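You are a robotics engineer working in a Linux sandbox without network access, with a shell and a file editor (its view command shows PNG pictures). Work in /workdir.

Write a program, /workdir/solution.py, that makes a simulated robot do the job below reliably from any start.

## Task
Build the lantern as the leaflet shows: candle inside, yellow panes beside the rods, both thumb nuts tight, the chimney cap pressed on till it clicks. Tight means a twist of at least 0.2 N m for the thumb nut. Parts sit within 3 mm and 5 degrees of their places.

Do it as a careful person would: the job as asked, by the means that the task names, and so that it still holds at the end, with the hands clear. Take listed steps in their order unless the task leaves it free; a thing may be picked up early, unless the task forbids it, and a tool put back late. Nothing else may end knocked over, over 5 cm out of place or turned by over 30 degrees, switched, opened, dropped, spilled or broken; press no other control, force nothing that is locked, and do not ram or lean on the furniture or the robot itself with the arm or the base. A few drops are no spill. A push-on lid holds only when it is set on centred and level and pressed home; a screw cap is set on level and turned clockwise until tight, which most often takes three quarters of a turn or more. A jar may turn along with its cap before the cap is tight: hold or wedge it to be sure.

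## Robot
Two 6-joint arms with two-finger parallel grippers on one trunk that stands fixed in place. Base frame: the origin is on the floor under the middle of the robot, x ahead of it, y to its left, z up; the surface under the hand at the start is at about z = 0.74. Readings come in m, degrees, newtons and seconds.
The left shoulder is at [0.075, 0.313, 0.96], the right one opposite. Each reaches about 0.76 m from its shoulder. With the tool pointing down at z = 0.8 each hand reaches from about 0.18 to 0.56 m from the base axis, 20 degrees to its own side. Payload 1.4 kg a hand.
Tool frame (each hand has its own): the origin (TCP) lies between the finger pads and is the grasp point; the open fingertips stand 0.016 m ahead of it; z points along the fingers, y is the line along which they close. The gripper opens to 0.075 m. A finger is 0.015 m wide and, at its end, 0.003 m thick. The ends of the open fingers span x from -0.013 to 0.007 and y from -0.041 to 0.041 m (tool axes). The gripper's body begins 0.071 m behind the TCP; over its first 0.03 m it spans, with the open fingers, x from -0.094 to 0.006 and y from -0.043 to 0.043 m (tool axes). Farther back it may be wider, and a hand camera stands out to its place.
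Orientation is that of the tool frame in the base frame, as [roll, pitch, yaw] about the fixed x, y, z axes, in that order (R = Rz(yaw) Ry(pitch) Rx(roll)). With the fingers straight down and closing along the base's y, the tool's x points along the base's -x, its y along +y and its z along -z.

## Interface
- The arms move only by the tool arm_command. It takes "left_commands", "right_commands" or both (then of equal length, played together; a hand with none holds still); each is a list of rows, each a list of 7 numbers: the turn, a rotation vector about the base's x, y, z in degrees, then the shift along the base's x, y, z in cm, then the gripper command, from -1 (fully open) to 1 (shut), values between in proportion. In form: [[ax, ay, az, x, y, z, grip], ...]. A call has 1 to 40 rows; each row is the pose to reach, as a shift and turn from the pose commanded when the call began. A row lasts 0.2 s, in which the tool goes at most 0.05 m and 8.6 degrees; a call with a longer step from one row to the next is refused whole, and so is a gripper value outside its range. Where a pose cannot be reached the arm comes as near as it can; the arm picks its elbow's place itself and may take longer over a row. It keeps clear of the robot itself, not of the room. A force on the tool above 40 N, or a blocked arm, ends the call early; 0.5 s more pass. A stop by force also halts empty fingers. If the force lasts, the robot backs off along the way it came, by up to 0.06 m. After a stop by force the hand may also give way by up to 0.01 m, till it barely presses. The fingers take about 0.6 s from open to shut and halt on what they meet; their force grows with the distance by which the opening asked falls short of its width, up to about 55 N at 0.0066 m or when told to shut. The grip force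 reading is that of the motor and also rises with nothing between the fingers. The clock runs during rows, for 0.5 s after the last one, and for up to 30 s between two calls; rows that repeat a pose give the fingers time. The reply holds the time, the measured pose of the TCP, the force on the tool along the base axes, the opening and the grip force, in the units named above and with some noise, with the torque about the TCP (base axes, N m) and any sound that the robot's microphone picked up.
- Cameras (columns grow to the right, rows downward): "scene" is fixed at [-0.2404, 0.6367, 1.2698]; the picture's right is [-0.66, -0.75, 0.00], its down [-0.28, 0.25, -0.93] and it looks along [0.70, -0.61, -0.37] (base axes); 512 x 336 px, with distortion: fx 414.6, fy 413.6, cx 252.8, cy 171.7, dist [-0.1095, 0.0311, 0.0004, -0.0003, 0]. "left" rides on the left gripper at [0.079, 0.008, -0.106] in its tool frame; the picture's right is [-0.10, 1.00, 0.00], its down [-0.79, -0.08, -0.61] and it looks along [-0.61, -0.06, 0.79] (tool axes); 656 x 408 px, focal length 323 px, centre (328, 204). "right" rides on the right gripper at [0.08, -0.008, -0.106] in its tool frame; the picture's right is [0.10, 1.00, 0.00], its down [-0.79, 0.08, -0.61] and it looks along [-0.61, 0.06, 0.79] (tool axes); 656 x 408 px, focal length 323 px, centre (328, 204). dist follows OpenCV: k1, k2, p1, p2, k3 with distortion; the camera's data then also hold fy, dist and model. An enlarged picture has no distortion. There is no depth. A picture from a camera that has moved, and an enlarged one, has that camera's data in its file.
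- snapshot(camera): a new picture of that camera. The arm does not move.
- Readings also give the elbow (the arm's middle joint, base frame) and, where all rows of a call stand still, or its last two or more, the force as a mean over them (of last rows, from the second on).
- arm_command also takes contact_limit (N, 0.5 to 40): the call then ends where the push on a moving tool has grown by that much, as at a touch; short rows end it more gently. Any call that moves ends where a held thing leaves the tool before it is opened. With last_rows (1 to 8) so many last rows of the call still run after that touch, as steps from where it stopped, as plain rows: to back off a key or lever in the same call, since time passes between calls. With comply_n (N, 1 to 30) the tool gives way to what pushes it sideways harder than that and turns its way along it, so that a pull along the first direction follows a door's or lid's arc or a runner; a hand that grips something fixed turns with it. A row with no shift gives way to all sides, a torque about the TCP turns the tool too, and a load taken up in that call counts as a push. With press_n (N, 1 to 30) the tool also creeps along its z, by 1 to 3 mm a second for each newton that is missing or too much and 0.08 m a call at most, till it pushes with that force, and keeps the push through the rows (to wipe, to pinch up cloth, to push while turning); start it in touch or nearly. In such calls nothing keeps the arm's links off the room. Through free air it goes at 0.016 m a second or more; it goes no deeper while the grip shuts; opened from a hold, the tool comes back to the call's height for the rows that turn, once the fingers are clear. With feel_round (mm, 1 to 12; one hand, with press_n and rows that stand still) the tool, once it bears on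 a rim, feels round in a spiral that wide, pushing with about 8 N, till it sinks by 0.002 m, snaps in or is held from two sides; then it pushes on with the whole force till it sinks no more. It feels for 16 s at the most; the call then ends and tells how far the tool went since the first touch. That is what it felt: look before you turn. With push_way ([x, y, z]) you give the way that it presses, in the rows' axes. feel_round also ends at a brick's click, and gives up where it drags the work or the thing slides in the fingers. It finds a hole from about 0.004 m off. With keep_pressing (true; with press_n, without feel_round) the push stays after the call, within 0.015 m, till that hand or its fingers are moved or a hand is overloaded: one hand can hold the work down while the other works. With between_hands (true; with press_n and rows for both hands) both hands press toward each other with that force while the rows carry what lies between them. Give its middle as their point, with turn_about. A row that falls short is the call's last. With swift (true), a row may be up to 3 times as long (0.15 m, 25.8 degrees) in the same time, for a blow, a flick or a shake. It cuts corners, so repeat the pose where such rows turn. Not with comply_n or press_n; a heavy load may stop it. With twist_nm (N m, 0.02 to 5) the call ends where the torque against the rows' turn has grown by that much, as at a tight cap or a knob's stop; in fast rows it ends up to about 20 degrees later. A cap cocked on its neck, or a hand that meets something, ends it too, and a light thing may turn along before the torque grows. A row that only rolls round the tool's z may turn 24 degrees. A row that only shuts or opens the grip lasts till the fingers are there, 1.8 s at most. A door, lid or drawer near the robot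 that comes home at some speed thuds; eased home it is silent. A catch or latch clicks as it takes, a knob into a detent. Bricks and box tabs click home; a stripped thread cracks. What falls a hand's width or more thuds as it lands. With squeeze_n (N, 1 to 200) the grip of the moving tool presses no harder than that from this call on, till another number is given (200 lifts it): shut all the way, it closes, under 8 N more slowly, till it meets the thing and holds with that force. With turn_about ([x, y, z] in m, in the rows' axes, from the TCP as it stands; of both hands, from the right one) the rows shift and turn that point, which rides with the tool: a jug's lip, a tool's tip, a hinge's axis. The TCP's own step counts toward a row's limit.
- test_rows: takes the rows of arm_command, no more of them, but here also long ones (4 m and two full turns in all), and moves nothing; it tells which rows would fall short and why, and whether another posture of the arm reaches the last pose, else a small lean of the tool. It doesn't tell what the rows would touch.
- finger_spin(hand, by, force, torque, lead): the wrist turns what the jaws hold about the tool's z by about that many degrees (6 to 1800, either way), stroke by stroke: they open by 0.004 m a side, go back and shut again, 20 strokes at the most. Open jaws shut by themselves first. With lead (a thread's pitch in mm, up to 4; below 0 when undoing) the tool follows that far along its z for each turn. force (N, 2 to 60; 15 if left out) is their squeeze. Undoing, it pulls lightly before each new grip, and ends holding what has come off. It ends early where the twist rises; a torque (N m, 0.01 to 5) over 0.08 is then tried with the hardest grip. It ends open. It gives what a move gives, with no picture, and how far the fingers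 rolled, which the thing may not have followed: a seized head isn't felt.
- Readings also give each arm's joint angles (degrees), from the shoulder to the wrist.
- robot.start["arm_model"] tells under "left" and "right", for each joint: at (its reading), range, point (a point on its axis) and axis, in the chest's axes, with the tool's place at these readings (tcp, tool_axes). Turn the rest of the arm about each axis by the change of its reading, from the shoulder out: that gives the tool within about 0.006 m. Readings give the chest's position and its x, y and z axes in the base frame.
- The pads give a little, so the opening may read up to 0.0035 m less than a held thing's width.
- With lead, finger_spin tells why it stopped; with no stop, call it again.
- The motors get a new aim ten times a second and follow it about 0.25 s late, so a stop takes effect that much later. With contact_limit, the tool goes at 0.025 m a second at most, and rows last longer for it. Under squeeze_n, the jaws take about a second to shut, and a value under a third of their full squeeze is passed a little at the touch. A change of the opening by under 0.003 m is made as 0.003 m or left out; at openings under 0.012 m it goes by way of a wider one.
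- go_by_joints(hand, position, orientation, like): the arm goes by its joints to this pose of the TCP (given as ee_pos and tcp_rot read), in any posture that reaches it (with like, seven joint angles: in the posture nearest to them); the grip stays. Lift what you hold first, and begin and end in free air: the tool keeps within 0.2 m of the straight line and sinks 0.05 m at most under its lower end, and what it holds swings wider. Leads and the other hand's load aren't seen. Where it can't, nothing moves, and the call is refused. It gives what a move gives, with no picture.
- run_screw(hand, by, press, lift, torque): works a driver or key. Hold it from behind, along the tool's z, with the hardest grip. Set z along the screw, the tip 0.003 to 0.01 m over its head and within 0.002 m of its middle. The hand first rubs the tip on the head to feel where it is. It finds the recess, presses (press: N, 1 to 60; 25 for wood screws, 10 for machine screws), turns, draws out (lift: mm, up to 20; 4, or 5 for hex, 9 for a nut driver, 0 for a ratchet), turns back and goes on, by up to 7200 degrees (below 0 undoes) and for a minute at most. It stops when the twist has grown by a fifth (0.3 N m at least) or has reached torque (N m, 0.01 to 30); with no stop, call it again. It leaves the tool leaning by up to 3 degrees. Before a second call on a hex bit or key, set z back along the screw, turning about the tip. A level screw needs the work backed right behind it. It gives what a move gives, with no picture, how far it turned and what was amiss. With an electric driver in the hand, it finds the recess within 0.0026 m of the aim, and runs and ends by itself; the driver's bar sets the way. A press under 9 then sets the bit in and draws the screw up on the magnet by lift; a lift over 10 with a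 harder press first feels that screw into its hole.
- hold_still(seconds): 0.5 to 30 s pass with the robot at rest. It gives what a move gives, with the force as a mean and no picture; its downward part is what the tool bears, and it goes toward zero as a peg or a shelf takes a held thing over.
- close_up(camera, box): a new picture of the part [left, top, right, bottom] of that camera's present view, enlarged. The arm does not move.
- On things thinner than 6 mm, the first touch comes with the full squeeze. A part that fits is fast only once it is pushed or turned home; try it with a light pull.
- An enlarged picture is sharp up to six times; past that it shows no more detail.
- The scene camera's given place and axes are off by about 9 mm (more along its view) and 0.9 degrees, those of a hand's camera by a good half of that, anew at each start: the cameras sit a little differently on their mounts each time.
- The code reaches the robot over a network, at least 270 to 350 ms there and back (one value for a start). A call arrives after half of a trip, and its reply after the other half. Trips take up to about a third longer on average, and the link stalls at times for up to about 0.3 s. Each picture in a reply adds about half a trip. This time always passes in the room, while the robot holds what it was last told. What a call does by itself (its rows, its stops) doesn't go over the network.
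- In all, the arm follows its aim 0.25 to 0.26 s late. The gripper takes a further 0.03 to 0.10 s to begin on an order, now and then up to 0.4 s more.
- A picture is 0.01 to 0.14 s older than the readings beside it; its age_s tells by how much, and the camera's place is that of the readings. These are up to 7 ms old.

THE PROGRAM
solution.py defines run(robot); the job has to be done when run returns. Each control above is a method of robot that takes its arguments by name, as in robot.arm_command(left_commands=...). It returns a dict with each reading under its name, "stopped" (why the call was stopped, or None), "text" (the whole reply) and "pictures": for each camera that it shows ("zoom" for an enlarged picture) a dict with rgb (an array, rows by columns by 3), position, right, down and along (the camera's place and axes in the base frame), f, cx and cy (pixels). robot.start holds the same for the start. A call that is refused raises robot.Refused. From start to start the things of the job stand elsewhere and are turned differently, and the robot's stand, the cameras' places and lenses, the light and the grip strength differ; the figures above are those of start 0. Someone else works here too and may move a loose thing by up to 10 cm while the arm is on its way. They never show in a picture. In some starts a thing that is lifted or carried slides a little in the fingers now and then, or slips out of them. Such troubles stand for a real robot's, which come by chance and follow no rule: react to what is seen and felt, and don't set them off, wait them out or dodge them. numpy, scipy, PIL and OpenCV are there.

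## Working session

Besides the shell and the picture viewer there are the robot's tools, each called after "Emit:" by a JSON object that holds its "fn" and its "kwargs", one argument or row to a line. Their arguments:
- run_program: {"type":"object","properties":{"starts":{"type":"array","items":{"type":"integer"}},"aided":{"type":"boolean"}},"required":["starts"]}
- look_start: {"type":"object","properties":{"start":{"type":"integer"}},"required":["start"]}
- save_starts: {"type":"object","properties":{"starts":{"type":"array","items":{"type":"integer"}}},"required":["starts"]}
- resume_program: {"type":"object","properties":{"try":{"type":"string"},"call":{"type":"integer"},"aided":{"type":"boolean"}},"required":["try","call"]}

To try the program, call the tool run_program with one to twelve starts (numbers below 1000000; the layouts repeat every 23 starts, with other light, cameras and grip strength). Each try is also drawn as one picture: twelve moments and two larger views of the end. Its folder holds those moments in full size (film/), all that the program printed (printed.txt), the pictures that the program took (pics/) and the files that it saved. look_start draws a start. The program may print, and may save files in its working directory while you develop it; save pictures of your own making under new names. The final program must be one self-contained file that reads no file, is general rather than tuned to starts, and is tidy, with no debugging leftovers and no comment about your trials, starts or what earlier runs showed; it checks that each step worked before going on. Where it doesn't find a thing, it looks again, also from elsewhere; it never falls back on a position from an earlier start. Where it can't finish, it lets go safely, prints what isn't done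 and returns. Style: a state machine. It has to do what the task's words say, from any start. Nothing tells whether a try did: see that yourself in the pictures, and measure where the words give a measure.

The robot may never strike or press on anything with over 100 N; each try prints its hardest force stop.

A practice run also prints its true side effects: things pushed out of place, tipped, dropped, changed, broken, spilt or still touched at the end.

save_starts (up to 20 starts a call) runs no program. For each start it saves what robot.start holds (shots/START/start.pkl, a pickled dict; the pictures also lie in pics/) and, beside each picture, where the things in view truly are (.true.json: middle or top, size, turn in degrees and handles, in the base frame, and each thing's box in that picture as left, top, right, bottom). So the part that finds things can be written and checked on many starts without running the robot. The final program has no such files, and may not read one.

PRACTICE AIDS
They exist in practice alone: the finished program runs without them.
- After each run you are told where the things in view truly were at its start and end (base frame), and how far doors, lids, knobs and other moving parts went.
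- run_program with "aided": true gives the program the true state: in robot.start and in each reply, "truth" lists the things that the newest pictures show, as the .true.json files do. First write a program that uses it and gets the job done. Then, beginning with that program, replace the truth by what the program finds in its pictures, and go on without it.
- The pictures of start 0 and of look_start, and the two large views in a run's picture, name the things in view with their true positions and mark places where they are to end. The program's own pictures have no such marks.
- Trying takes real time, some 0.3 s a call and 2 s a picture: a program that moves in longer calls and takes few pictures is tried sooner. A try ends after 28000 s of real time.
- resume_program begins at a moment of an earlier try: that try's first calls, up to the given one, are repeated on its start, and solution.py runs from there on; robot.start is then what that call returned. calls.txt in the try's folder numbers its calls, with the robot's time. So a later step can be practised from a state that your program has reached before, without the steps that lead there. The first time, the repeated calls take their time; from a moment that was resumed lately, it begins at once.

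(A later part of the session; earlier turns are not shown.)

View /workdir/tmp/scenes.png

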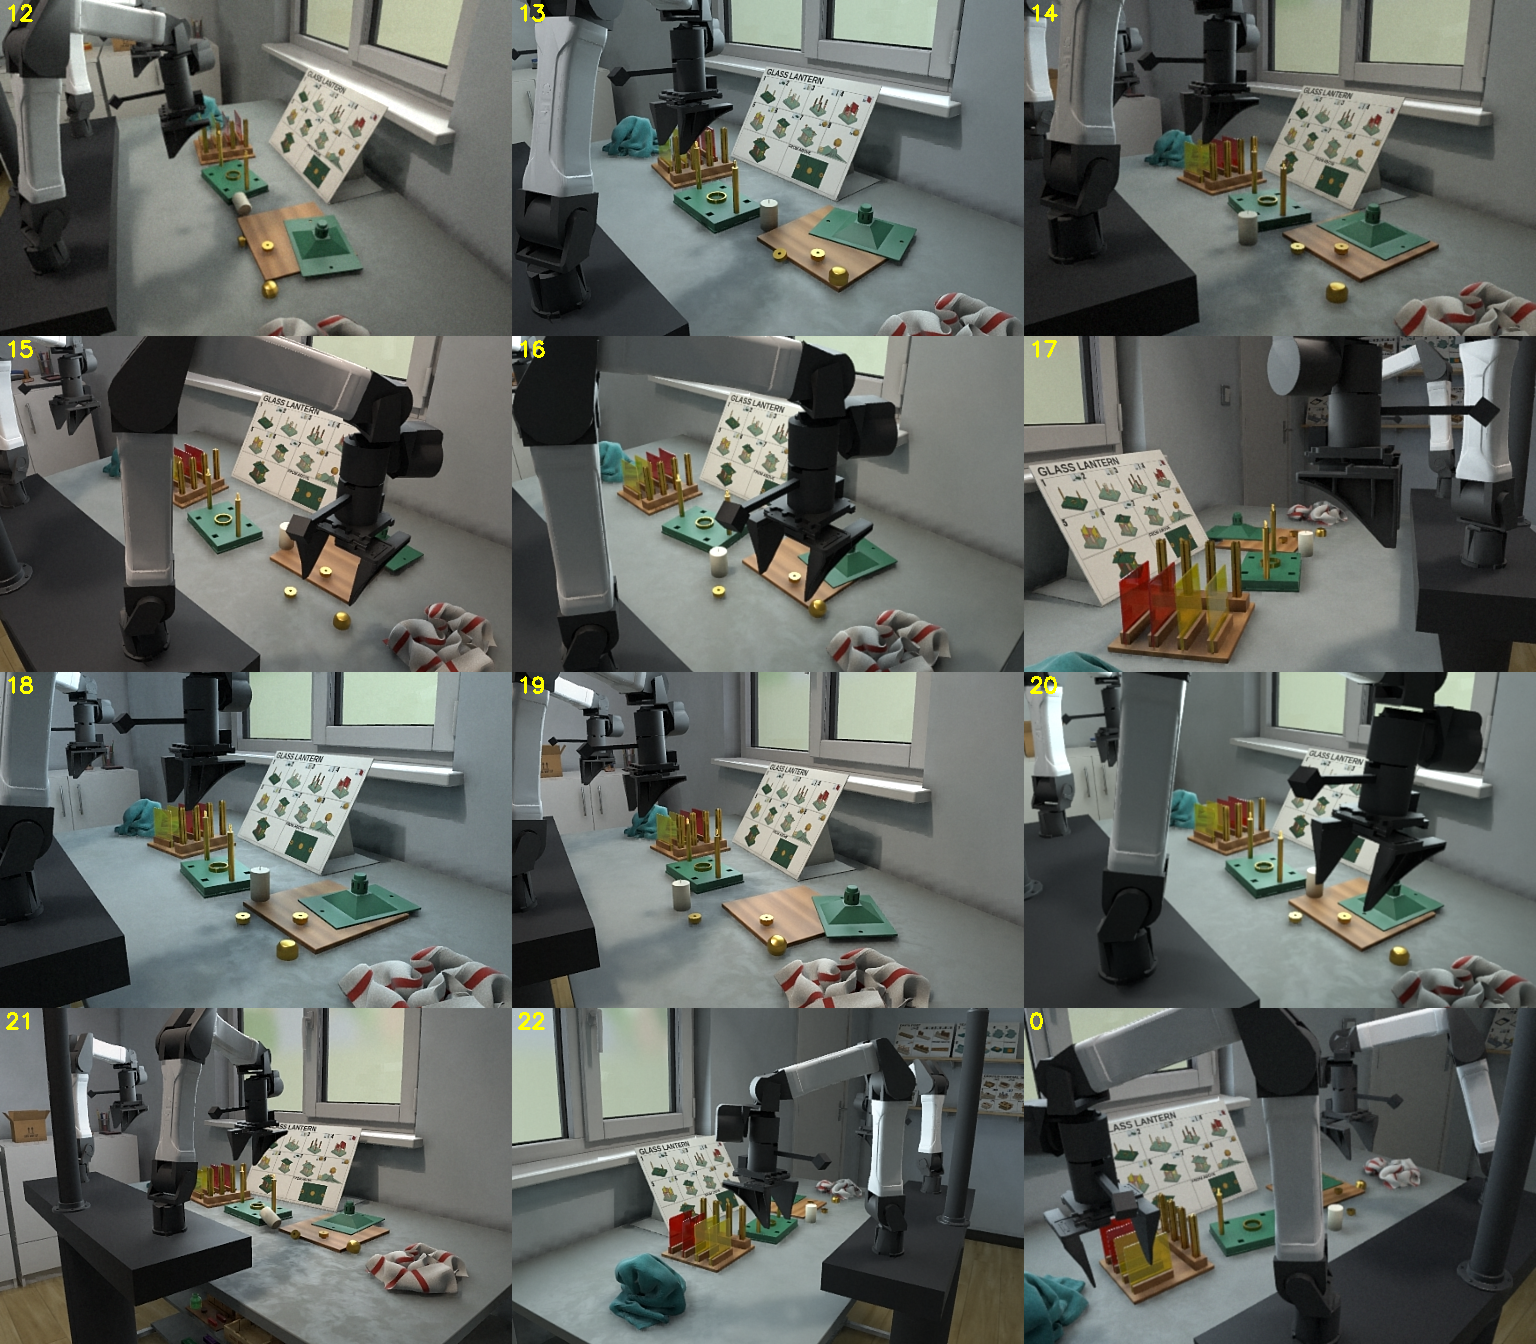

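```bash
cd /workdir; cat > solution.py <<'E'
import time
def run(robot):
    print([a for a in dir(robot) if not a.startswith('_')])
    for box in ([190,25,265,85],[260,25,335,85],[190,65,265,125],[260,65,335,125],[225,110,300,170],[150,105,230,185],[315,115,400,200]):
        r=robot.close_up(camera='scene',box=box)
        print(r['text'],{k:(v if k!='rgb' else v.shape) for k,v in r['pictures']['zoom'].items()})
    print(r.get('truth'))
E
```

```text
(no output)
```

Emit:
{"fn": "run_program", "kwargs": {
  "starts": [11],
  "aided": true
}}

```text
start 11: the program ran to its end; ended at 4 s after 7 calls; force stops 0; side effects: none; picture: runs/003_start11/film.png
truly, at the start (base frame, m): lantern base middle [0.498, -0.049, 0.813], turned -79.0 degrees; grooved post middle [0.595, 0.124, 0.812], turned -101.0 degrees; grooved post middle [0.549, 0.132, 0.812], turned -101.0 degrees; grooved post middle [0.504, 0.141, 0.812], turned -101.0 degrees; grooved post middle [0.459, 0.149, 0.812], turned -101.0 degrees; red glass pane middle [0.613, 0.228, 0.802], turned -101.0 degrees; red glass pane middle [0.568, 0.237, 0.802], turned -101.0 degrees; yellow glass pane middle [0.526, 0.245, 0.802], turned -101.0 degrees; yellow glass pane middle [0.48, 0.253, 0.802], turned -101.0 degrees; pillar candle middle [0.429, -0.198, 0.77], turned -148.0 degrees; lantern roof middle [0.614, -0.35, 0.781], turned -101.0 degrees; thumb nut middle [0.39, -0.312, 0.747], turned 171.0 degrees; thumb nut middle [0.485, -0.337, 0.757], turned 90.0 degrees; chimney cap middle [0.478, -0.418, 0.762], turned -95.0 degrees; teal t-shirt middle [0.503, 0.489, 0.772], its own corners (two of the hem, then the upper outer ends) [[0.424, 0.485, 0.741], [0.496, 0.493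, 0.741], [0.552, 0.391, 0.741], [0.448, 0.566, 0.741]], the middle of its top edge [0.587, 0.466, 0.745], 20% lying open; striped cloth middle [0.477, -0.615, 0.761], its own corners [[0.583, -0.601, 0.753], [0.55, -0.693, 0.741], [0.472, -0.666, 0.788], [0.414, -0.519, 0.741]], 25% lying open
truly, at the end (base frame, m): lantern base middle [0.498, -0.049, 0.813], turned -79.0 degrees; grooved post middle [0.595, 0.124, 0.812], turned -101.0 degrees; grooved post middle [0.549, 0.132, 0.812], turned -101.0 degrees; grooved post middle [0.504, 0.141, 0.812], turned -101.0 degrees; grooved post middle [0.459, 0.149, 0.812], turned -101.0 degrees; red glass pane middle [0.613, 0.228, 0.802], turned -101.0 degrees; red glass pane middle [0.568, 0.237, 0.802], turned -101.0 degrees; yellow glass pane middle [0.526, 0.245, 0.802], turned -101.0 degrees; yellow glass pane middle [0.48, 0.253, 0.802], turned -101.0 degrees; pillar candle middle [0.429, -0.198, 0.77], turned -148.0 degrees; lantern roof middle [0.614, -0.35, 0.781], turned -101.0 degrees; thumb nut middle [0.39, -0.312, 0.747], turned 171.0 degrees; thumb nut middle [0.485, -0.337, 0.757], turned 90.0 degrees; chimney cap middle [0.478, -0.418, 0.762], turned -95.0 degrees; teal t-shirt middle [0.503, 0.489, 0.772], its own corners (two of the hem, then the upper outer ends) [[0.424, 0.485, 0.741], [0.496, 0.493, 0.741], [0.552, 0.391, 0.741], [0.448, 0.566, 0.741]], the middle of its top edge [0.587, 0.466, 0.745], 20% lying open; striped cloth middle [0.477, -0.615, 0.761], its own corners [[0.583, -0.601, 0.753], [0.55, -0.693, 0.741], [0.472, -0.666, 0.788], [0.414, -0.519, 0.741]], 25% lying open
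.595, 0.124, 0.812], 'size': [0.014, 0.014, 0.124], 'yaw': -101.0, 'tilt': 0, 'foot_top_z': [0.75, 0.874]}, {'name': 'grooved post', 'centre': [0.549, 0.132, 0.812], 'size': [0.014, 0.014, 0.124], 'yaw': -101.0, 'tilt': 0, 'foot_top_z': [0.75, 0.874]}, {'name': 'grooved post', 'centre': [0.504, 0.141, 0.812], 'size': [0.014, 0.014, 0.124], 'yaw': -101.0, 'tilt': 0, 'foot_top_z': [0.75, 0.874]}, {'name': 'grooved post', 'centre': [0.459, 0.149, 0.812], 'size': [0.014, 0.014, 0.124], 'yaw': -101.0, 'tilt': 0, 'foot_top_z': [0.75, 0.874]}, {'name': 'red glass pane', 'centre': [0.613, 0.228, 0.802], 'size': [0.093, 0.003, 0.105], 'yaw': -101.0, 'tilt': 2, 'foot_top_z': [0.75, 0.855]}, {'name': 'red glass pane', 'centre': [0.568, 0.237, 0.802], 'size': [0.093, 0.003, 0.105], 'yaw': -101.0, 'tilt': 2, 'foot_top_z': [0.75, 0.855]}, {'name': 'yellow glass pane', 'centre': [0.526, 0.245, 0.802], 'size': [0.093, 0.003, 0.105], 'yaw': -101.0, 'tilt': 2, 'foot_top_z': [0.75, 0.855]}, {'name': 'yellow glass pane', 'centre': [0.48, 0.253, 0.802], 'size': [0.093, 0.003, 0.105], 'yaw': -101.0, 'tilt': 2, 'foot_top_z': [0.75, 0.855]}, {'name': 'pillar candle', 'centre': [0.429, -0.198, 0.77], 'size': [0.038, 0.038, 0.06], 'yaw': -148.0, 'tilt': 0, 'foot_top_z': [0.74, 0.8]}, {'name': 'lantern roof', 'centre': [0.614, -0.35, 0.781], 'size': [0.188, 0.134, 0.062], 'yaw': -101.0, 'tilt': 0, 'foot_top_z': [0.75, 0.812]}, {'name': 'thumb nut', 'centre': [0.39, -0.312, 0.747], 'size': [0.026, 0.026, 0.015], 'yaw': 171.0, 'tilt': 0, 'foot_top_z': [0.74, 0.755]}, {'name': 'thumb nut', 'centre': [0.485, -0.337, 0.757], 'size': [0.026, 0.026, 0.015], 'yaw': 90.0, 'tilt': 0, 'foot_top_z': [0.75, 0.765]}, {'name': 'chimney cap', 'centre': [0.478, -0.418, 0.762], 'size': [0.034, 0.034, 0.024], 'yaw':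 -95.0, 'tilt': 0, 'foot_top_z': [0.75, 0.774]}, {'name': 'teal t-shirt', 'centre': [0.503, 0.489, 0.772], 'corners': [[0.402, 0.54, 0.744], [0.55, 0.372, 0.748], [0.602, 0.455, 0.742], [0.432, 0.589, 0.744]], 'top_z': 0.851, 'own_corners': [[0.424, 0.485, 0.741], [0.496, 0.493, 0.741], [0.552, 0.391, 0.741], [0.448, 0.566, 0.741]], 'lies_open': 0.2, 'neck': [0.587, 0.466, 0.745]}, {'name': 'striped cloth', 'centre': [0.477, -0.615, 0.761], 'corners': [[0.367, -0.615, 0.748], [0.55, -0.693, 0.741], [0.583, -0.601, 0.753], [0.414, -0.519, 0.741]], 'top_z': 0.8, 'own_corners': [[0.583, -0.601, 0.753], [0.55, -0.693, 0.741], [0.472, -0.666, 0.788], [0.414, -0.519, 0.741]], 'lies_open': 0.25}]
```

```bash
cd /workdir; ls -R runs/003_start11; head -c 1500 runs/003_start11/printed.txt; cat runs/003_start11/calls.txt; python3 -c "
import cv2,numpy as np,glob
f=sorted(glob.glob('runs/003_start11/pics/*zoom.png'));print(f)
ims=[cv2.imread(x) for x in f]; print([i.shape for i in ims])
ims=[cv2.resize(i,(750,600)) for i in ims]
cv2.imwrite('tmp/a.png',np.vstack([np.hstack(ims[:2]),np.hstack(ims[2:4])]))
cv2.imwrite('tmp/b.png',np.vstack([np.hstack(ims[4:6]),np.hstack([ims[6],ims[6]*0])]))
"
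```

```text
runs/003_start11:
calls.txt
film
film.png
pics
printed.txt
solution.py

runs/003_start11/film:
00_0s.png
01_0s.png
02_0s.png
03_0s.png
04_0s.png
05_0s.png
06_4s.png
07_4s.png
08_4s.png
09_4s.png
10_4s.png
11_4s.png

runs/003_start11/pics:
000_left.json
000_left.png
000_right.json
000_right.png
000_scene.json
000_scene.png
001_zoom.json
001_zoom.png
002_zoom.json
002_zoom.png
003_zoom.json
003_zoom.png
004_zoom.json
004_zoom.png
005_zoom.json
005_zoom.png
006_zoom.json
006_zoom.png
007_zoom.json
007_zoom.png
['Refused', 'start']
5.27 times; it has an f, cx and cy of its own {'position': array([ 0.1183, -0.0529,  1.8246]), 'right': array([ 0.1111, -0.9938,  0.    ]), 'down': array([-0.9426, -0.1053, -0.3169]), 'along': array([ 0.3149,  0.0352, -0.9485]), 'f': 1789.5, 'cx': 392.5, 'cy': 794.5, 'age_s': 0.079, 'rgb': (333, 512, 3)}
5.24 times; it has an f, cx and cy of its own {'position': array([ 0.1183, -0.0529,  1.8246]), 'right': array([ 0.1111, -0.9938,  0.    ]), 'down': array([-0.9426, -0.1053, -0.3169]), 'along': array([ 0.3149,  0.0352, -0.9485]), 'f': 1776.8, 'cx': 15.7, 'cy': 791.3, 'age_s': 0.074, 'rgb': (333, 512, 3)}
5.40 times; it has an f, cx and cy of its own {'position': array([ 0.1183, -0.0529,  1.8246]), 'right': array([ 0.1111, -0.9938,  0.    ]), 'down': array([-0.9426, -0.1053, -0.3169]), 'along': array([ 0.3149,  0.0352, -0.9485]), 'f': 1834.2, 'cx': 394.7, 'cy': 586.5, 'age_s': 0.041, 'rgb': (333, 512, 3)}
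5.37 times; it has an f, cx and cy of its own {'position': array([ 0.1183, -0.0529,  1.8246]), 'right': array([ 0.1111, -0.9938,  0.    ]), 'down': array([-0.9426, -0.1053, -0.3169]), 'along': array([ 0.3149,  0.0352, -0.9485]), 'f': 1823.4, 'cx': 11.7, 'cy': 584.9, 'age_s': 0.056, 'rgb': (333, 512, 3)}
5.50 times; it has an f, cx and cy of its own {'position': array([ 0.1183, -0.0529,  1.8246]), 'right': array([ 0.1111, -0.9938,  0.    ]), 'down': array([-0.9426, -0.1053, -0.3169]), 'along': array([ 0.3149,  0.0352, -0.9485]), 'f': 1867.0, 'cx': 202.0, 'c1 0.2 s close_up
2 0.7 s close_up
3 1.3 s close_up
4 1.8 s close_up
5 2.3 s close_up
6 2.8 s close_up
7 3.3 s close_up
['runs/003_start11/pics/001_zoom.png', 'runs/003_start11/pics/002_zoom.png', 'runs/003_start11/pics/003_zoom.png', 'runs/003_start11/pics/004_zoom.png', 'runs/003_start11/pics/005_zoom.png', 'runs/003_start11/pics/006_zoom.png', 'runs/003_start11/pics/007_zoom.png']
[(333, 512, 3), (333, 512, 3), (333, 512, 3), (333, 512, 3), (333, 512, 3), (333, 512, 3), (333, 512, 3)]
```

View /workdir/tmp/a.png

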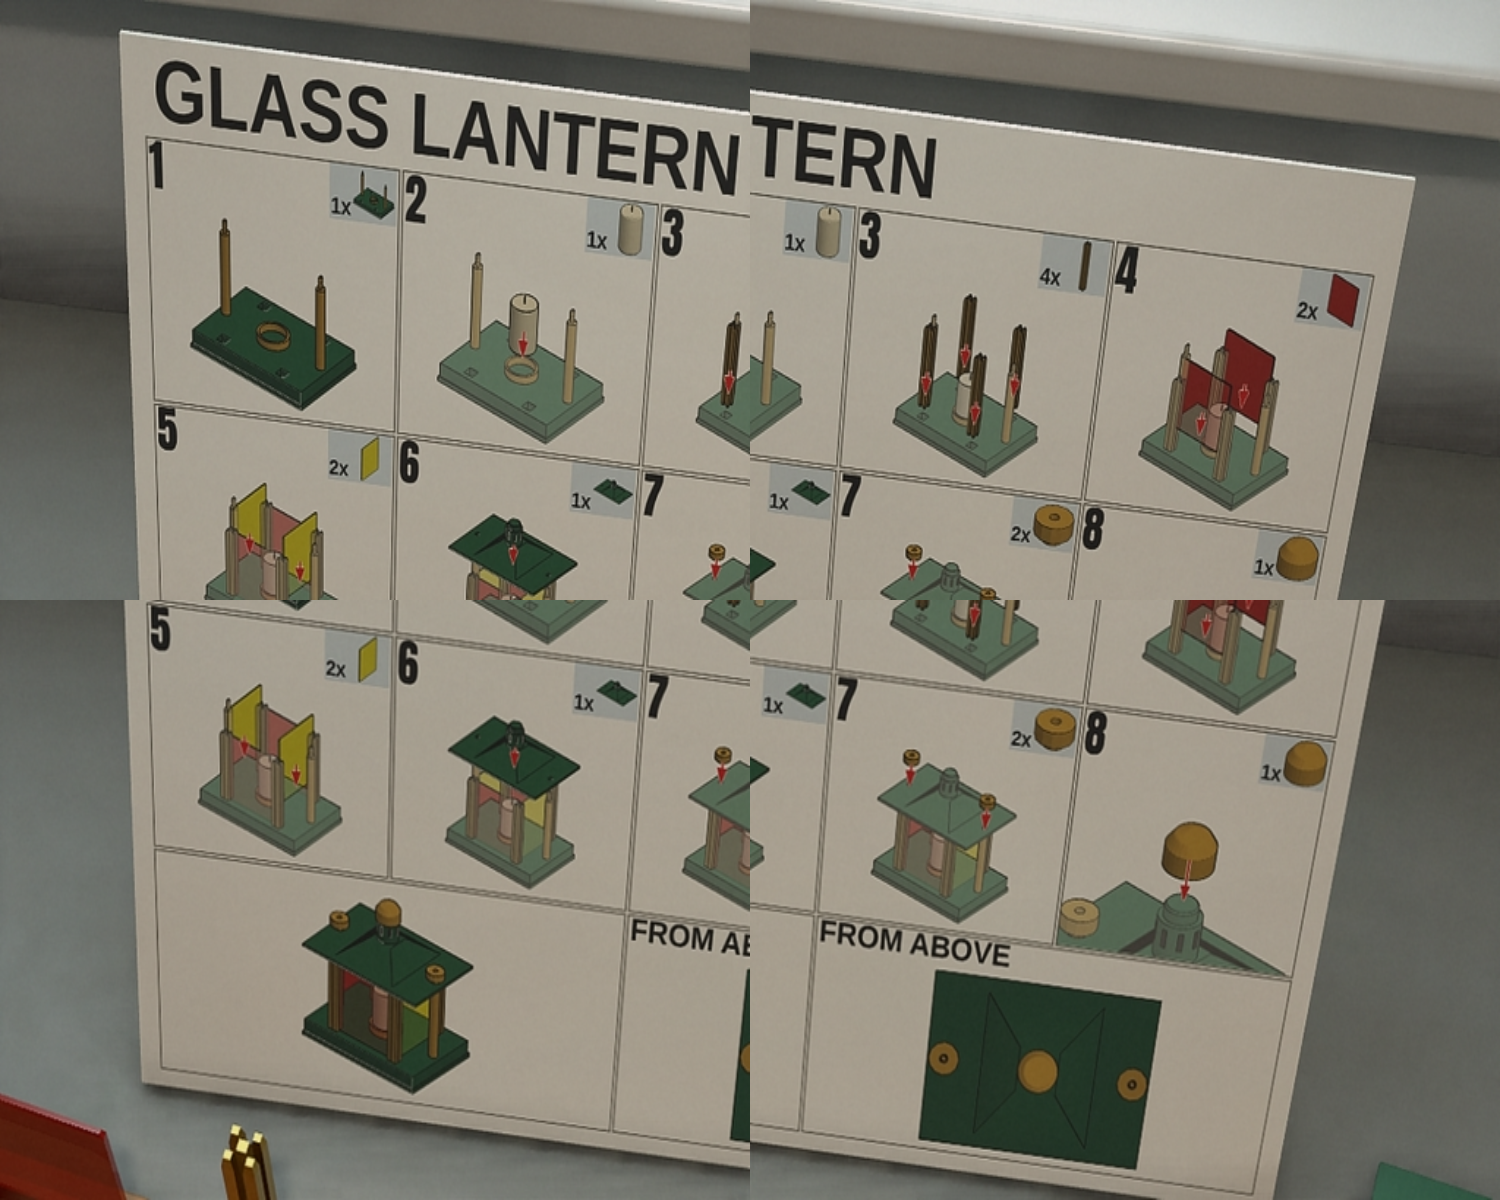

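View /workdir/tmp/b.png

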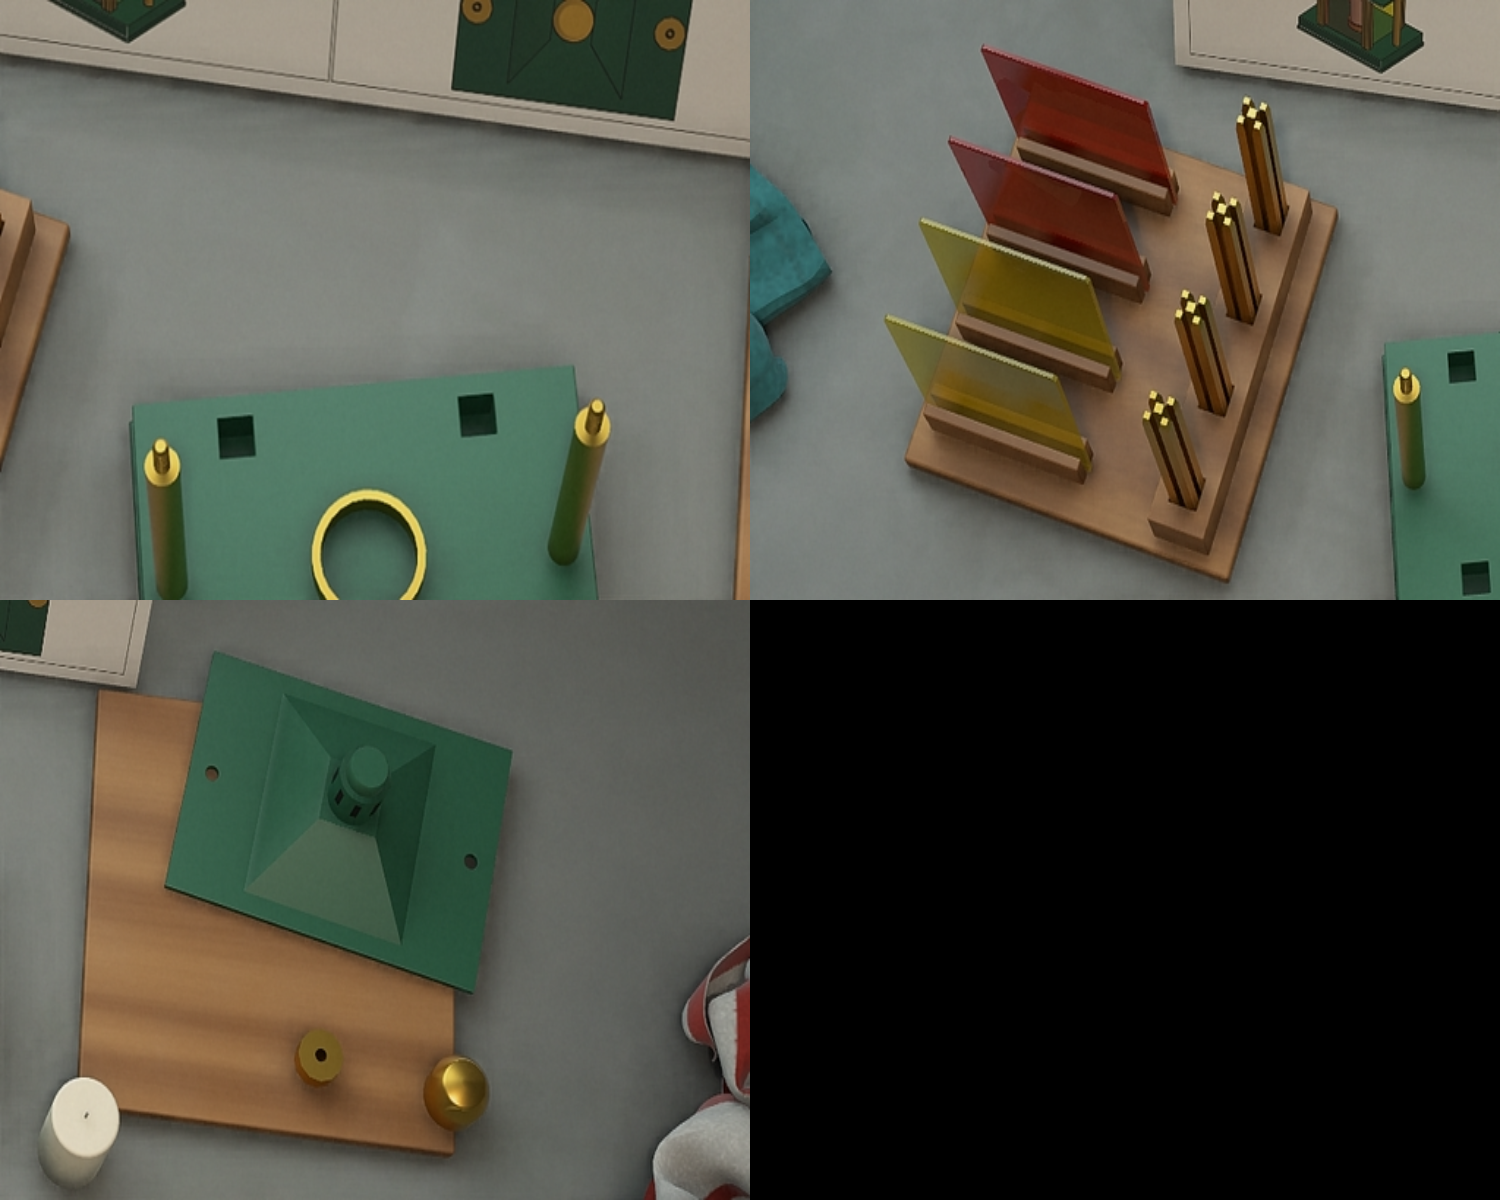

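```bash
cd /workdir; mkdir -p dev; cat > dev/kin0.py <<'E'
import numpy as np, pickle, json
from scipy.spatial.transform import Rotation as Rot
def rot(ax,deg):
    ax=np.asarray(ax,float); n=np.linalg.norm(ax)
    if n==0: return np.eye(3)
    return Rot.from_rotvec(ax/n*np.radians(deg)).as_matrix()
def fk(m,q):
    R=np.eye(3);t=np.zeros(3);pts=[];axs=[]
    for i in range(7):
        p=np.array(m['point'][i]);a=np.array(m['axis'][i])
        pts.append(R@p+t);axs.append(R@a)
        r=rot(a,q[i]-m['at'][i])
        t=t+R@(p-r@p);R=R@r
    return R@np.array(m['tcp'])+t,R@np.array(m['tool_axes']).T,np.array(pts),np.array(axs)
if __name__=='__main__':
    np.set_printoptions(precision=4,suppress=True)
    for s in (0,4,11):
      st=pickle.load(open(f'shots/{s}/start.pkl','rb'))
      for h in ('left','right'):
        m=st['arm_model'][h]
        p,R,pts,axs=fk(m,[0,0,0,90,90,90,0])
        print(h,p,R,pts,axs,sep='\n') if s==0 else print(p)
E
python3 dev/kin0.py; python3 -c "
import json
for s in range(23):
  for c in ['scene','left','right']:
    for t in json.load(open(f'/workdir/shots/{s}/pics/000_{c}.true.json'))['things']:
        if t['name'].startswith('pan'): print(s,t)
"; which gcc g++ cc; python3 --version
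```

```text
left
[0.281  0.3    0.0838]
[[-1.      0.      0.    ]
 [ 0.0001  1.     -0.    ]
 [ 0.     -0.     -1.    ]]
[[ 0.06    0.3    -0.0409]
 [ 0.08    0.3     0.    ]
 [ 0.08    0.3     0.    ]
 [ 0.08    0.2999  0.264 ]
 [ 0.325   0.2999  0.324 ]
 [ 0.3645  0.3     0.2501]
 [ 0.325   0.3     0.2147]]
[[ 0.      0.     -1.    ]
 [ 0.0001  1.      0.    ]
 [ 0.      0.      0.    ]
 [ 0.0001  1.      0.    ]
 [ 0.0001  1.      0.    ]
 [ 1.     -0.      0.    ]
 [-0.      0.      1.    ]]
right
[ 0.2809 -0.2999  0.0837]
[[-1.      0.      0.0001]
 [ 0.      1.      0.    ]
 [-0.0001 -0.0001 -1.    ]]
[[ 0.06   -0.3    -0.0409]
 [ 0.0801 -0.3     0.    ]
 [ 0.0801 -0.3     0.    ]
 [ 0.08   -0.2999  0.2639]
 [ 0.325  -0.2999  0.324 ]
 [ 0.3645 -0.3     0.25  ]
 [ 0.325  -0.3     0.2147]]
[[ 0.      0.      1.    ]
 [ 0.      1.      0.    ]
 [ 0.      0.      0.    ]
 [ 0.      1.      0.    ]
 [ 0.      1.      0.    ]
 [-1.     -0.     -0.0001]
 [ 0.0001  0.     -1.    ]]
[0.281  0.3    0.0837]
[ 0.281  -0.3     0.0837]
[0.281  0.3    0.0837]
[ 0.281  -0.3001  0.0837]
8 {'name': 'pane stand', 'centre': [0.512, 0.218, 0.757], 'size': [0.19, 0.19, 0.034], 'yaw': -104.0, 'tilt': 0, 'foot_top_z': [0.74, 0.774], 'box': [184, 140, 247, 170]}
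8 {'name': 'pane stand', 'centre': [0.512, 0.218, 0.757], 'size': [0.19, 0.19, 0.034], 'yaw': -104.0, 'tilt': 0, 'foot_top_z': [0.74, 0.774], 'box': [117, 174, 265, 283]}
8 {'name': 'pane stand', 'centre': [0.512, 0.218, 0.757], 'size': [0.19, 0.19, 0.034], 'yaw': -104.0, 'tilt': 0, 'foot_top_z': [0.74, 0.774], 'box': [479, 168, 629, 278]}
Python 3.13.15which: no gcc in (/usr/local/sbin:/usr/local/bin:/usr/sbin:/usr/bin:/sbin:/bin)
which: no g++ in (/usr/local/sbin:/usr/local/bin:/usr/sbin:/usr/bin:/sbin:/bin)
which: no cc in (/usr/local/sbin:/usr/local/bin:/usr/sbin:/usr/bin:/sbin:/bin)
```

```bash
cd /workdir; cat > dev/kin.py <<'E'
import numpy as np, pickle, json
from scipy.spatial.transform import Rotation as Rot
def Rx(a): c,s=np.cos(np.radians(a)),np.sin(np.radians(a)); return np.array([[1,0,0],[0,c,-s],[0,s,c]])
def Ry(a): c,s=np.cos(np.radians(a)),np.sin(np.radians(a)); return np.array([[c,0,s],[0,1,0],[-s,0,c]])
def Rz(a): c,s=np.cos(np.radians(a)),np.sin(np.radians(a)); return np.array([[c,-s,0],[s,c,0],[0,0,1]])
R0=np.diag([-1.,1,-1])
L1=0.264;L2=np.hypot(0.245,0.06);A2=np.degrees(np.arctan2(0.06,0.245))
def ik(hand,p,R):
    sg=1 if hand=='left' else -1
    W=np.array(p)-0.1663*R[:,2]-0.044*R[:,0]-np.array([0.06,0.3*sg,0.96])
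    phi=np.degrees(np.arctan2(W[1],W[0]))
    M=Rz(-phi)@R@R0
    a=np.degrees(np.arcsin(-M[1,2])); P=np.degrees(np.arctan2(M[0,2],M[2,2])); b=np.degrees(np.arctan2(M[1,0],M[1,1]))
    r=np.hypot(W[0],W[1])-0.02+0.0739*np.sin(np.radians(P)); z=W[2]+0.0739*np.cos(np.radians(P))
    d=np.hypot(r,z)
    c=np.clip((d*d-L1*L1-L2*L2)/(2*L1*L2),-1,1); e=np.degrees(np.arccos(c))
    q2=np.degrees(np.arctan2(r,z)-np.arctan2(L2*np.sin(np.radians(e)),L1+L2*c))
    q4=e+A2
    q5=P+180-q2-q4
    return np.array([-sg*phi,q2,0,q4,q5,90+sg*a,sg*b]),d
def things(s):
    seen={}
    for c in ['scene','left','right']:
        for t in json.load(open(f'/workdir/shots/{s}/pics/000_{c}.true.json'))['things']:
            seen[(t['name'],tuple(t['centre']))]=t
    return [t for k,t in sorted(seen.items())]
if __name__=='__main__':
    np.set_printoptions(precision=2,suppress=True)
    for s in (0,4):
      st=pickle.load(open(f'shots/{s}/start.pkl','rb'))
      for h in ('left','right'):
        print(ik(h,st[h+'_ee_pos'],Rot.from_euler('xyz',st[h+'_tcp_rot'],degrees=True).as_matrix()),st[h+'_joint angles'])
E
python3 dev/kin.py
cat > dev/reach1.py <<'E'
from kin import *
def ok(h,p,R,dm=0.500):
    q,d=ik(h,p,R)
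    return d<dm and abs(q[4])<83 and 10<q[5]<170 and abs(q[6])<112
def tool(yaw,tilt): return Rz(yaw)@Ry(-tilt)@R0
for s in range(23):
    T=things(s)
    pane=max([t for t in T if 'glass' in t['name']],key=lambda t:t['centre'][0])
    post=max([t for t in T if 'post' in t['name']],key=lambda t:t['centre'][0])
    base=[t for t in T if 'base' in t['name']][0]
    roof=[t for t in T if 'roof' in t['name']][0]
    out=f"{s:2d} "
    y=pane['yaw']+90
    for sgn in (90,-90):
        best={}
        for off in (0,):
          tl=[t for t in range(-90,91,5) if all(ok('left',np.array([*pane['centre'][:2],z]),tool(y+sgn,t)) for z in (0.84,0.87))]
          out+=f" pane{sgn}: {min([t for t in tl if t>=0],default=None)} {max([t for t in tl if t<=0],default=None)}"
    tl=[t for t in range(0,91,5) if all(ok('left',np.array([*post['centre'][:2],z]),tool(y,t)) for z in (0.85,0.89))]
    out+=f" | post {min(tl,default=None)}"
    b=np.array(base['centre'])
    for h in ('left','right'):
      o=[]
      for u,v in ((.05,.05),(.05,-.05),(-.05,.05),(-.05,-.05)):
        p=b+Rz(base['yaw']+90)@[u,v,0]
        tl=[t for t in range(0,91,5) for k in (0,90,-90) if all(ok(h,np.array([*p[:2],z]),tool(base['yaw']+90+k,t)) for z in (0.85,0.89))]
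        o.append(min(tl,default=None))
      out+=f" {h} sock {o}"
    c=np.array(roof['centre']); az=np.degrees(np.arctan2(c[1]+.3,c[0]-.06))
    tl=[t for t in range(0,91,5) if all(ok('right',np.array([*c[:2],z]),tool(az,t)) for z in (0.79,0.85))]
    out+=f" roof {min(tl)}"
    print(out)
E
cd dev; python3 reach1.py
```

```text
(array([-40.34,   3.67,   0.  , 104.23,  71.46,  90.76, -40.25]), np.float64(0.36363644982766613)) [-40.3, 3.7, 0.0, 104.2, 71.5, 90.8, -40.2]
(array([32.54, 18.29,  0.  , 86.55, 74.77, 90.13, 32.34]), np.float64(0.4156077040092359)) [32.5, 18.2, 0.0, 86.6, 74.7, 90.1, 32.3]
(array([-44.49,   3.95,   0.  , 103.93,  71.49,  90.93, -44.3 ]), np.float64(0.36457736761515785)) [-44.5, 4.0, 0.0, 103.9, 71.5, 90.9, -44.4]
(array([-22.34,   5.76,   0.  , 102.43,  71.47,  90.83, -22.04]), np.float64(0.3693289995324068)) [-22.4, 5.8, 0.0, 102.4, 71.5, 90.9, -22.1]
 0  pane90: None None pane-90: None None | post 25 left sock [20, 25, 0, 0] right sock [55, 35, 40, 15] roof 25
 1  pane90: None None pane-90: None None | post 20 left sock [10, 30, 0, 5] right sock [50, 35, 30, 0] roof 30
 2  pane90: None None pane-90: None None | post 30 left sock [30, 35, 0, 0] right sock [45, 25, 30, 5] roof 30
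 3  pane90: None None pane-90: None None | post 30 left sock [20, 25, 0, 0] right sock [45, 20, 30, 0] roof 30
 4  pane90: None None pane-90: None None | post 25 left sock [0, 15, 0, 0] right sock [55, 35, 40, 20] roof 30
 5  pane90: 35 None pane-90: None None | post 15 left sock [0, 25, 0, 0] right sock [85, 60, 55, 35] roof 30
 6  pane90: None None pane-90: None None | post 30 left sock [20, 40, 0, 30] right sock [35, 30, 0, 0] roof 35
 7  pane90: None None pane-90: None None | post 30 left sock [15, 35, 0, 15] right sock [45, 35, 25, 0] roof 30
 8  pane90: None None pane-90: None None | post 20 left sock [40, 60, 20, 40] right sock [30, 25, 0, 0] roof 25
 9  pane90: None None pane-90: None None | post 35 left sock [30, 40, 0, 0] right sock [35, 15, 20, 0] roof 35
10  pane90: None None pane-90: None None | post 25 left sock [30, 30, 0, 0] right sock [40, 15, 30, 0] roof 20
11  pane90: None None pane-90: None None | post 30 left sock [35, 55, 15, 35] right sock [30, 25, 0, 0] roof 25
12  pane90: None None pane-90: None None | post 25 left sock [20, 45, 0, 20] right sock [40, 30, 20, 0] roof 25
13  pane90: None None pane-90: None None | post 30 left sock [25, 45, 0, 25] right sock [30, 15, 10, 0] roof 30
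14  pane90: None None pane-90: None None | post 30 left sock [40, 55, 20, 35] right sock [35, 20, 15, 0] roof 20
15  pane90: None None pane-90: None None | post 30 left sock [25, 35, 0, 15] right sock [35, 15, 15, 0] roof 40
16  pane90: None None pane-90: None None | post 25 left sock [20, 40, 0, 20] right sock [50, 35, 30, 0] roof 35
17  pane90: None None pane-90: None None | post 25 left sock [0, 15, 0, 0] right sock [65, 45, 45, 25] roof 40
18  pane90: None None pane-90: None None | post 35 left sock [35, 50, 10, 30] right sock [30, 15, 10, 0] roof 25
19  pane90: None None pane-90: None None | post 35 left sock [30, 50, 5, 30] right sock [35, 25, 15, 0] roof 35
20  pane90: None None pane-90: None None | post 30 left sock [20, 30, 0, 5] right sock [50, 30, 30, 5] roof 25
21  pane90: None None pane-90: None None | post 30 left sock [35, 55, 15, 35] right sock [40, 25, 20, 0] roof 30
22  pane90: None None pane-90: None None | post 30 left sock [20, 35, 0, 10] right sock [55, 40, 35, 15] roof 30
```

```bash
cd /workdir; cat > dev/lib0.py <<'E'
import numpy as np, time, pickle
from scipy.spatial.transform import Rotation as Rot
def Rx(a): c,s=np.cos(np.radians(a)),np.sin(np.radians(a)); return np.array([[1,0,0],[0,c,-s],[0,s,c]])
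def Ry(a): c,s=np.cos(np.radians(a)),np.sin(np.radians(a)); return np.array([[c,0,s],[0,1,0],[-s,0,c]])
def Rz(a): c,s=np.cos(np.radians(a)),np.sin(np.radians(a)); return np.array([[c,-s,0],[s,c,0],[0,0,1]])
R0=np.diag([-1.,1,-1])
def tool(yaw,tilt=0): return Rz(yaw)@Ry(-tilt)@R0
np.set_printoptions(precision=4,suppress=True,linewidth=200)
class B:
    def __init__(s,robot):
        s.r=robot; s.last=robot.start; s.grip={'left':-1,'right':-1}; s.log=[]; s.n=0
    def pose(s,h):
        return np.array(s.last[h+'_ee_pos']),Rot.from_euler('xyz',s.last[h+'_tcp_rot'],degrees=True).as_matrix()
    def rec(s,name,r):
        s.n+=1
        if 'left_ee_pos' in r: s.last=r
        s.log.append((name,{k:v for k,v in r.items()}))
        return r
    def rel(s,h,d=(0,0,0),rv=(0,0,0),grip=None,step=0.03,hold=0,**kw):
        d=np.array(d,float);rv=np.array(rv,float)
        if grip is not None: s.grip[h]=grip
        n=max(1,int(np.ceil(max(np.linalg.norm(d)/step,np.linalg.norm(rv)/8))))
        rows=[[*map(float,rv*k/n),*map(float,d*100*k/n),float(s.grip[h])] for k in range(1,n+1)]
        rows+=[rows[-1]]*hold
        t=time.time()
        r=s.r.arm_command(**{h+'_commands':rows},**kw)
        r['wall']=time.time()-t
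        return s.rec('move',r)
    def to(s,h,p,R,**kw):
        p0,Ra=s.pose(h)
        return s.rel(h,np.array(p)-p0,Rot.from_matrix(R@Ra.T).as_rotvec(degrees=True),**kw)
    def show(s,h,tag=''):
        l=s.last
        print(tag,'t',l['t'],l[h+'_ee_pos'],l[h+'_tcp_rot'],'F',l[h+'_force'],'M',l[h+'_moment'],'op',l[h+'_opening'],l[h+'_gripper_force'],l['stopped'],list(l.get('pictures',{})),round(l.get('wall',0),2))
    def snap(s,c): return s.rec('snap',s.r.snapshot(camera=c))
    def zoom(s,c,box): return s.rec('zoom',s.r.close_up(camera=c,box=[float(b) for b in box]))
    def truth(s,name,r=None):
        r=r or s.r.start
        T=r['truth']
        return [t for t in T if name in t['name']]
    def save(s,f='log.pkl'): pickle.dump(s.log,open(f,'wb'))
E
cat dev/lib0.py > solution.py; cat >> solution.py <<'E'
def run(robot):
    import os
    print(os.getcwd(),os.listdir('.'),os.path.exists('/workdir/dev'))
    b=B(robot)
    base=b.truth('base')[0]; c=np.array(base['centre']); print(base)
    r=b.to('left',[0.25,0.45,1.05],tool(20,0)); print(r['text']); print(r.keys()); b.show('left')
    r=b.to('right',[c[0]-0.08,c[1]-0.06,0.96],tool(35,0)); print(r['text']); b.show('right')
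    t=time.time(); r=b.snap('right'); print(r['text'],time.time()-t)
    t=time.time(); r=b.zoom('right',[200,30,456,190]); print(r['text'],time.time()-t,r['pictures']['zoom']['rgb'].shape)
    for d in ([1,0,0],[-1,0,0],[0,1,0],[0,-1,0],[0,0,1],[0,0,-1]):
        for k in range(6):
            b.rel('right',np.array(d)*0.002); b.show('right',str(d))
    r=b.rec('hold',robot.hold_still(seconds=1)); print(r['text'])
    r=robot.test_rows(right_commands=[[0,0,0,20,0,0,-1]]); print(r)
    b.save()
E
```

```text
(no output)
```

Emit:
{"fn": "run_program", "kwargs": {
  "starts": [0],
  "aided": true
}}

```text
start 0: the program ran to its end; ended at 43 s after 42 calls; force stops 0; side effects: none; picture: runs/004_start0/film.png
truly, at the start (base frame, m): lantern base middle [0.486, 0.076, 0.813], turned -106.0 degrees; grooved post middle [0.591, 0.258, 0.812], turned -90.0 degrees; grooved post middle [0.545, 0.258, 0.812], turned -90.0 degrees; grooved post middle [0.499, 0.258, 0.812], turned -90.0 degrees; grooved post middle [0.453, 0.258, 0.812], turned -90.0 degrees; red glass pane middle [0.589, 0.364, 0.802], turned -90.0 degrees; red glass pane middle [0.543, 0.364, 0.802], turned -90.0 degrees; yellow glass pane middle [0.5, 0.364, 0.802], turned -90.0 degrees; yellow glass pane middle [0.454, 0.364, 0.802], turned -90.0 degrees; pillar candle middle [0.371, -0.104, 0.77], turned -67.0 degrees; lantern roof middle [0.603, -0.239, 0.781], turned -95.0 degrees; thumb nut middle [0.39, -0.193, 0.747], turned 150.0 degrees; thumb nut middle [0.491, -0.257, 0.757], turned 85.0 degrees; chimney cap middle [0.479, -0.353, 0.757], turned 7.0 degrees; teal t-shirt middle [0.503, 0.589, 0.772], its own corners (two of the hem, then the upper outer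 ends) [[0.424, 0.585, 0.741], [0.496, 0.593, 0.741], [0.552, 0.491, 0.741], [0.448, 0.666, 0.741]], the middle of its top edge [0.587, 0.567, 0.745], 20% lying open; square parts board middle [0.568, -0.236, 0.745], turned -95.0 degrees
truly, at the end (base frame, m): lantern base middle [0.486, 0.076, 0.813], turned -106.0 degrees; grooved post middle [0.591, 0.258, 0.812], turned -90.0 degrees; grooved post middle [0.545, 0.258, 0.812], turned -90.0 degrees; grooved post middle [0.499, 0.258, 0.812], turned -90.0 degrees; grooved post middle [0.453, 0.258, 0.812], turned -90.0 degrees; red glass pane middle [0.589, 0.364, 0.802], turned -90.0 degrees; red glass pane middle [0.543, 0.364, 0.802], turned -90.0 degrees; yellow glass pane middle [0.5, 0.364, 0.802], turned -90.0 degrees; yellow glass pane middle [0.454, 0.364, 0.802], turned -90.0 degrees; pillar candle middle [0.371, -0.104, 0.77], turned -67.0 degrees; lantern roof middle [0.603, -0.239, 0.781], turned -95.0 degrees; thumb nut middle [0.39, -0.193, 0.747], turned 150.0 degrees; thumb nut middle [0.491, -0.257, 0.757], turned 85.0 degrees; chimney cap middle [0.479, -0.353, 0.757], turned 7.0 degrees; square parts board middle [0.568, -0.236, 0.745], turned -95.0 degrees; teal t-shirt middle [0.503, 0.589, 0.772], its own corners (two of the hem, then the upper outer ends) [[0.424, 0.585, 0.741], [0.496, 0.593, 0.741], [0.552, 0.491, 0.741], [0.448, 0.666, 0.741]], the middle of its top edge [0.587, 0.567, 0.745], 20% lying open
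', 'centre': [0.486, 0.076, 0.813], 'size': [0.188, 0.134, 0.146], 'yaw': -106.0, 'tilt': 0, 'foot_top_z': [0.74, 0.886]}, {'name': 'grooved post', 'centre': [0.591, 0.258, 0.812], 'size': [0.014, 0.014, 0.124], 'yaw': -90.0, 'tilt': 0, 'foot_top_z': [0.75, 0.874]}, {'name': 'grooved post', 'centre': [0.545, 0.258, 0.812], 'size': [0.014, 0.014, 0.124], 'yaw': -90.0, 'tilt': 0, 'foot_top_z': [0.75, 0.874]}, {'name': 'grooved post', 'centre': [0.499, 0.258, 0.812], 'size': [0.014, 0.014, 0.124], 'yaw': -90.0, 'tilt': 0, 'foot_top_z': [0.75, 0.874]}, {'name': 'grooved post', 'centre': [0.453, 0.258, 0.812], 'size': [0.014, 0.014, 0.124], 'yaw': -90.0, 'tilt': 0, 'foot_top_z': [0.75, 0.874]}, {'name': 'red glass pane', 'centre': [0.589, 0.364, 0.802], 'size': [0.093, 0.003, 0.105], 'yaw': -90.0, 'tilt': 2, 'foot_top_z': [0.75, 0.855]}, {'name': 'red glass pane', 'centre': [0.543, 0.364, 0.802], 'size': [0.093, 0.003, 0.105], 'yaw': -90.0, 'tilt': 2, 'foot_top_z': [0.75, 0.855]}, {'name': 'yellow glass pane', 'centre': [0.5, 0.364, 0.802], 'size': [0.093, 0.003, 0.105], 'yaw': -90.0, 'tilt': 2, 'foot_top_z': [0.75, 0.855]}, {'name': 'yellow glass pane', 'centre': [0.454, 0.364, 0.802], 'size': [0.093, 0.003, 0.105], 'yaw': -90.0, 'tilt': 2, 'foot_top_z': [0.75, 0.855]}, {'name': 'pillar candle', 'centre': [0.371, -0.104, 0.77], 'size': [0.038, 0.038, 0.06], 'yaw': -67.0, 'tilt': 0, 'foot_top_z': [0.74, 0.8]}, {'name': 'lantern roof', 'centre': [0.603, -0.239, 0.781], 'size': [0.188, 0.134, 0.062], 'yaw': -95.0, 'tilt': 0, 'foot_top_z': [0.75, 0.812]}, {'name': 'thumb nut', 'centre': [0.39, -0.193, 0.747], 'size': [0.026, 0.026, 0.015], 'yaw': 150.0, 'tilt': 0, 'foot_top_z': [0.74, 0.755]}, {'name': 'thumb nut', 'centre': [0.491, -0.257, 0.757], 'size': [0.026, 0.026, 0.015],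 'yaw': 85.0, 'tilt': 0, 'foot_top_z': [0.75, 0.765]}, {'name': 'chimney cap', 'centre': [0.479, -0.353, 0.757], 'size': [0.034, 0.034, 0.024], 'yaw': 7.0, 'tilt': 22, 'foot_top_z': [0.739, 0.776]}, {'name': 'square parts board', 'centre': [0.568, -0.236, 0.745], 'size': [0.22, 0.22, 0.01], 'yaw': -95.0, 'tilt': 0, 'foot_top_z': [0.74, 0.75]}, {'name': 'teal t-shirt', 'centre': [0.503, 0.589, 0.772], 'corners': [[0.402, 0.64, 0.744], [0.55, 0.472, 0.748], [0.602, 0.555, 0.742], [0.432, 0.689, 0.744]], 'top_z': 0.851, 'own_corners': [[0.424, 0.585, 0.741], [0.496, 0.593, 0.741], [0.552, 0.491, 0.741], [0.448, 0.666, 0.741]], 'lies_open': 0.2, 'neck': [0.587, 0.567, 0.745]}], 'pictures': {}}
```

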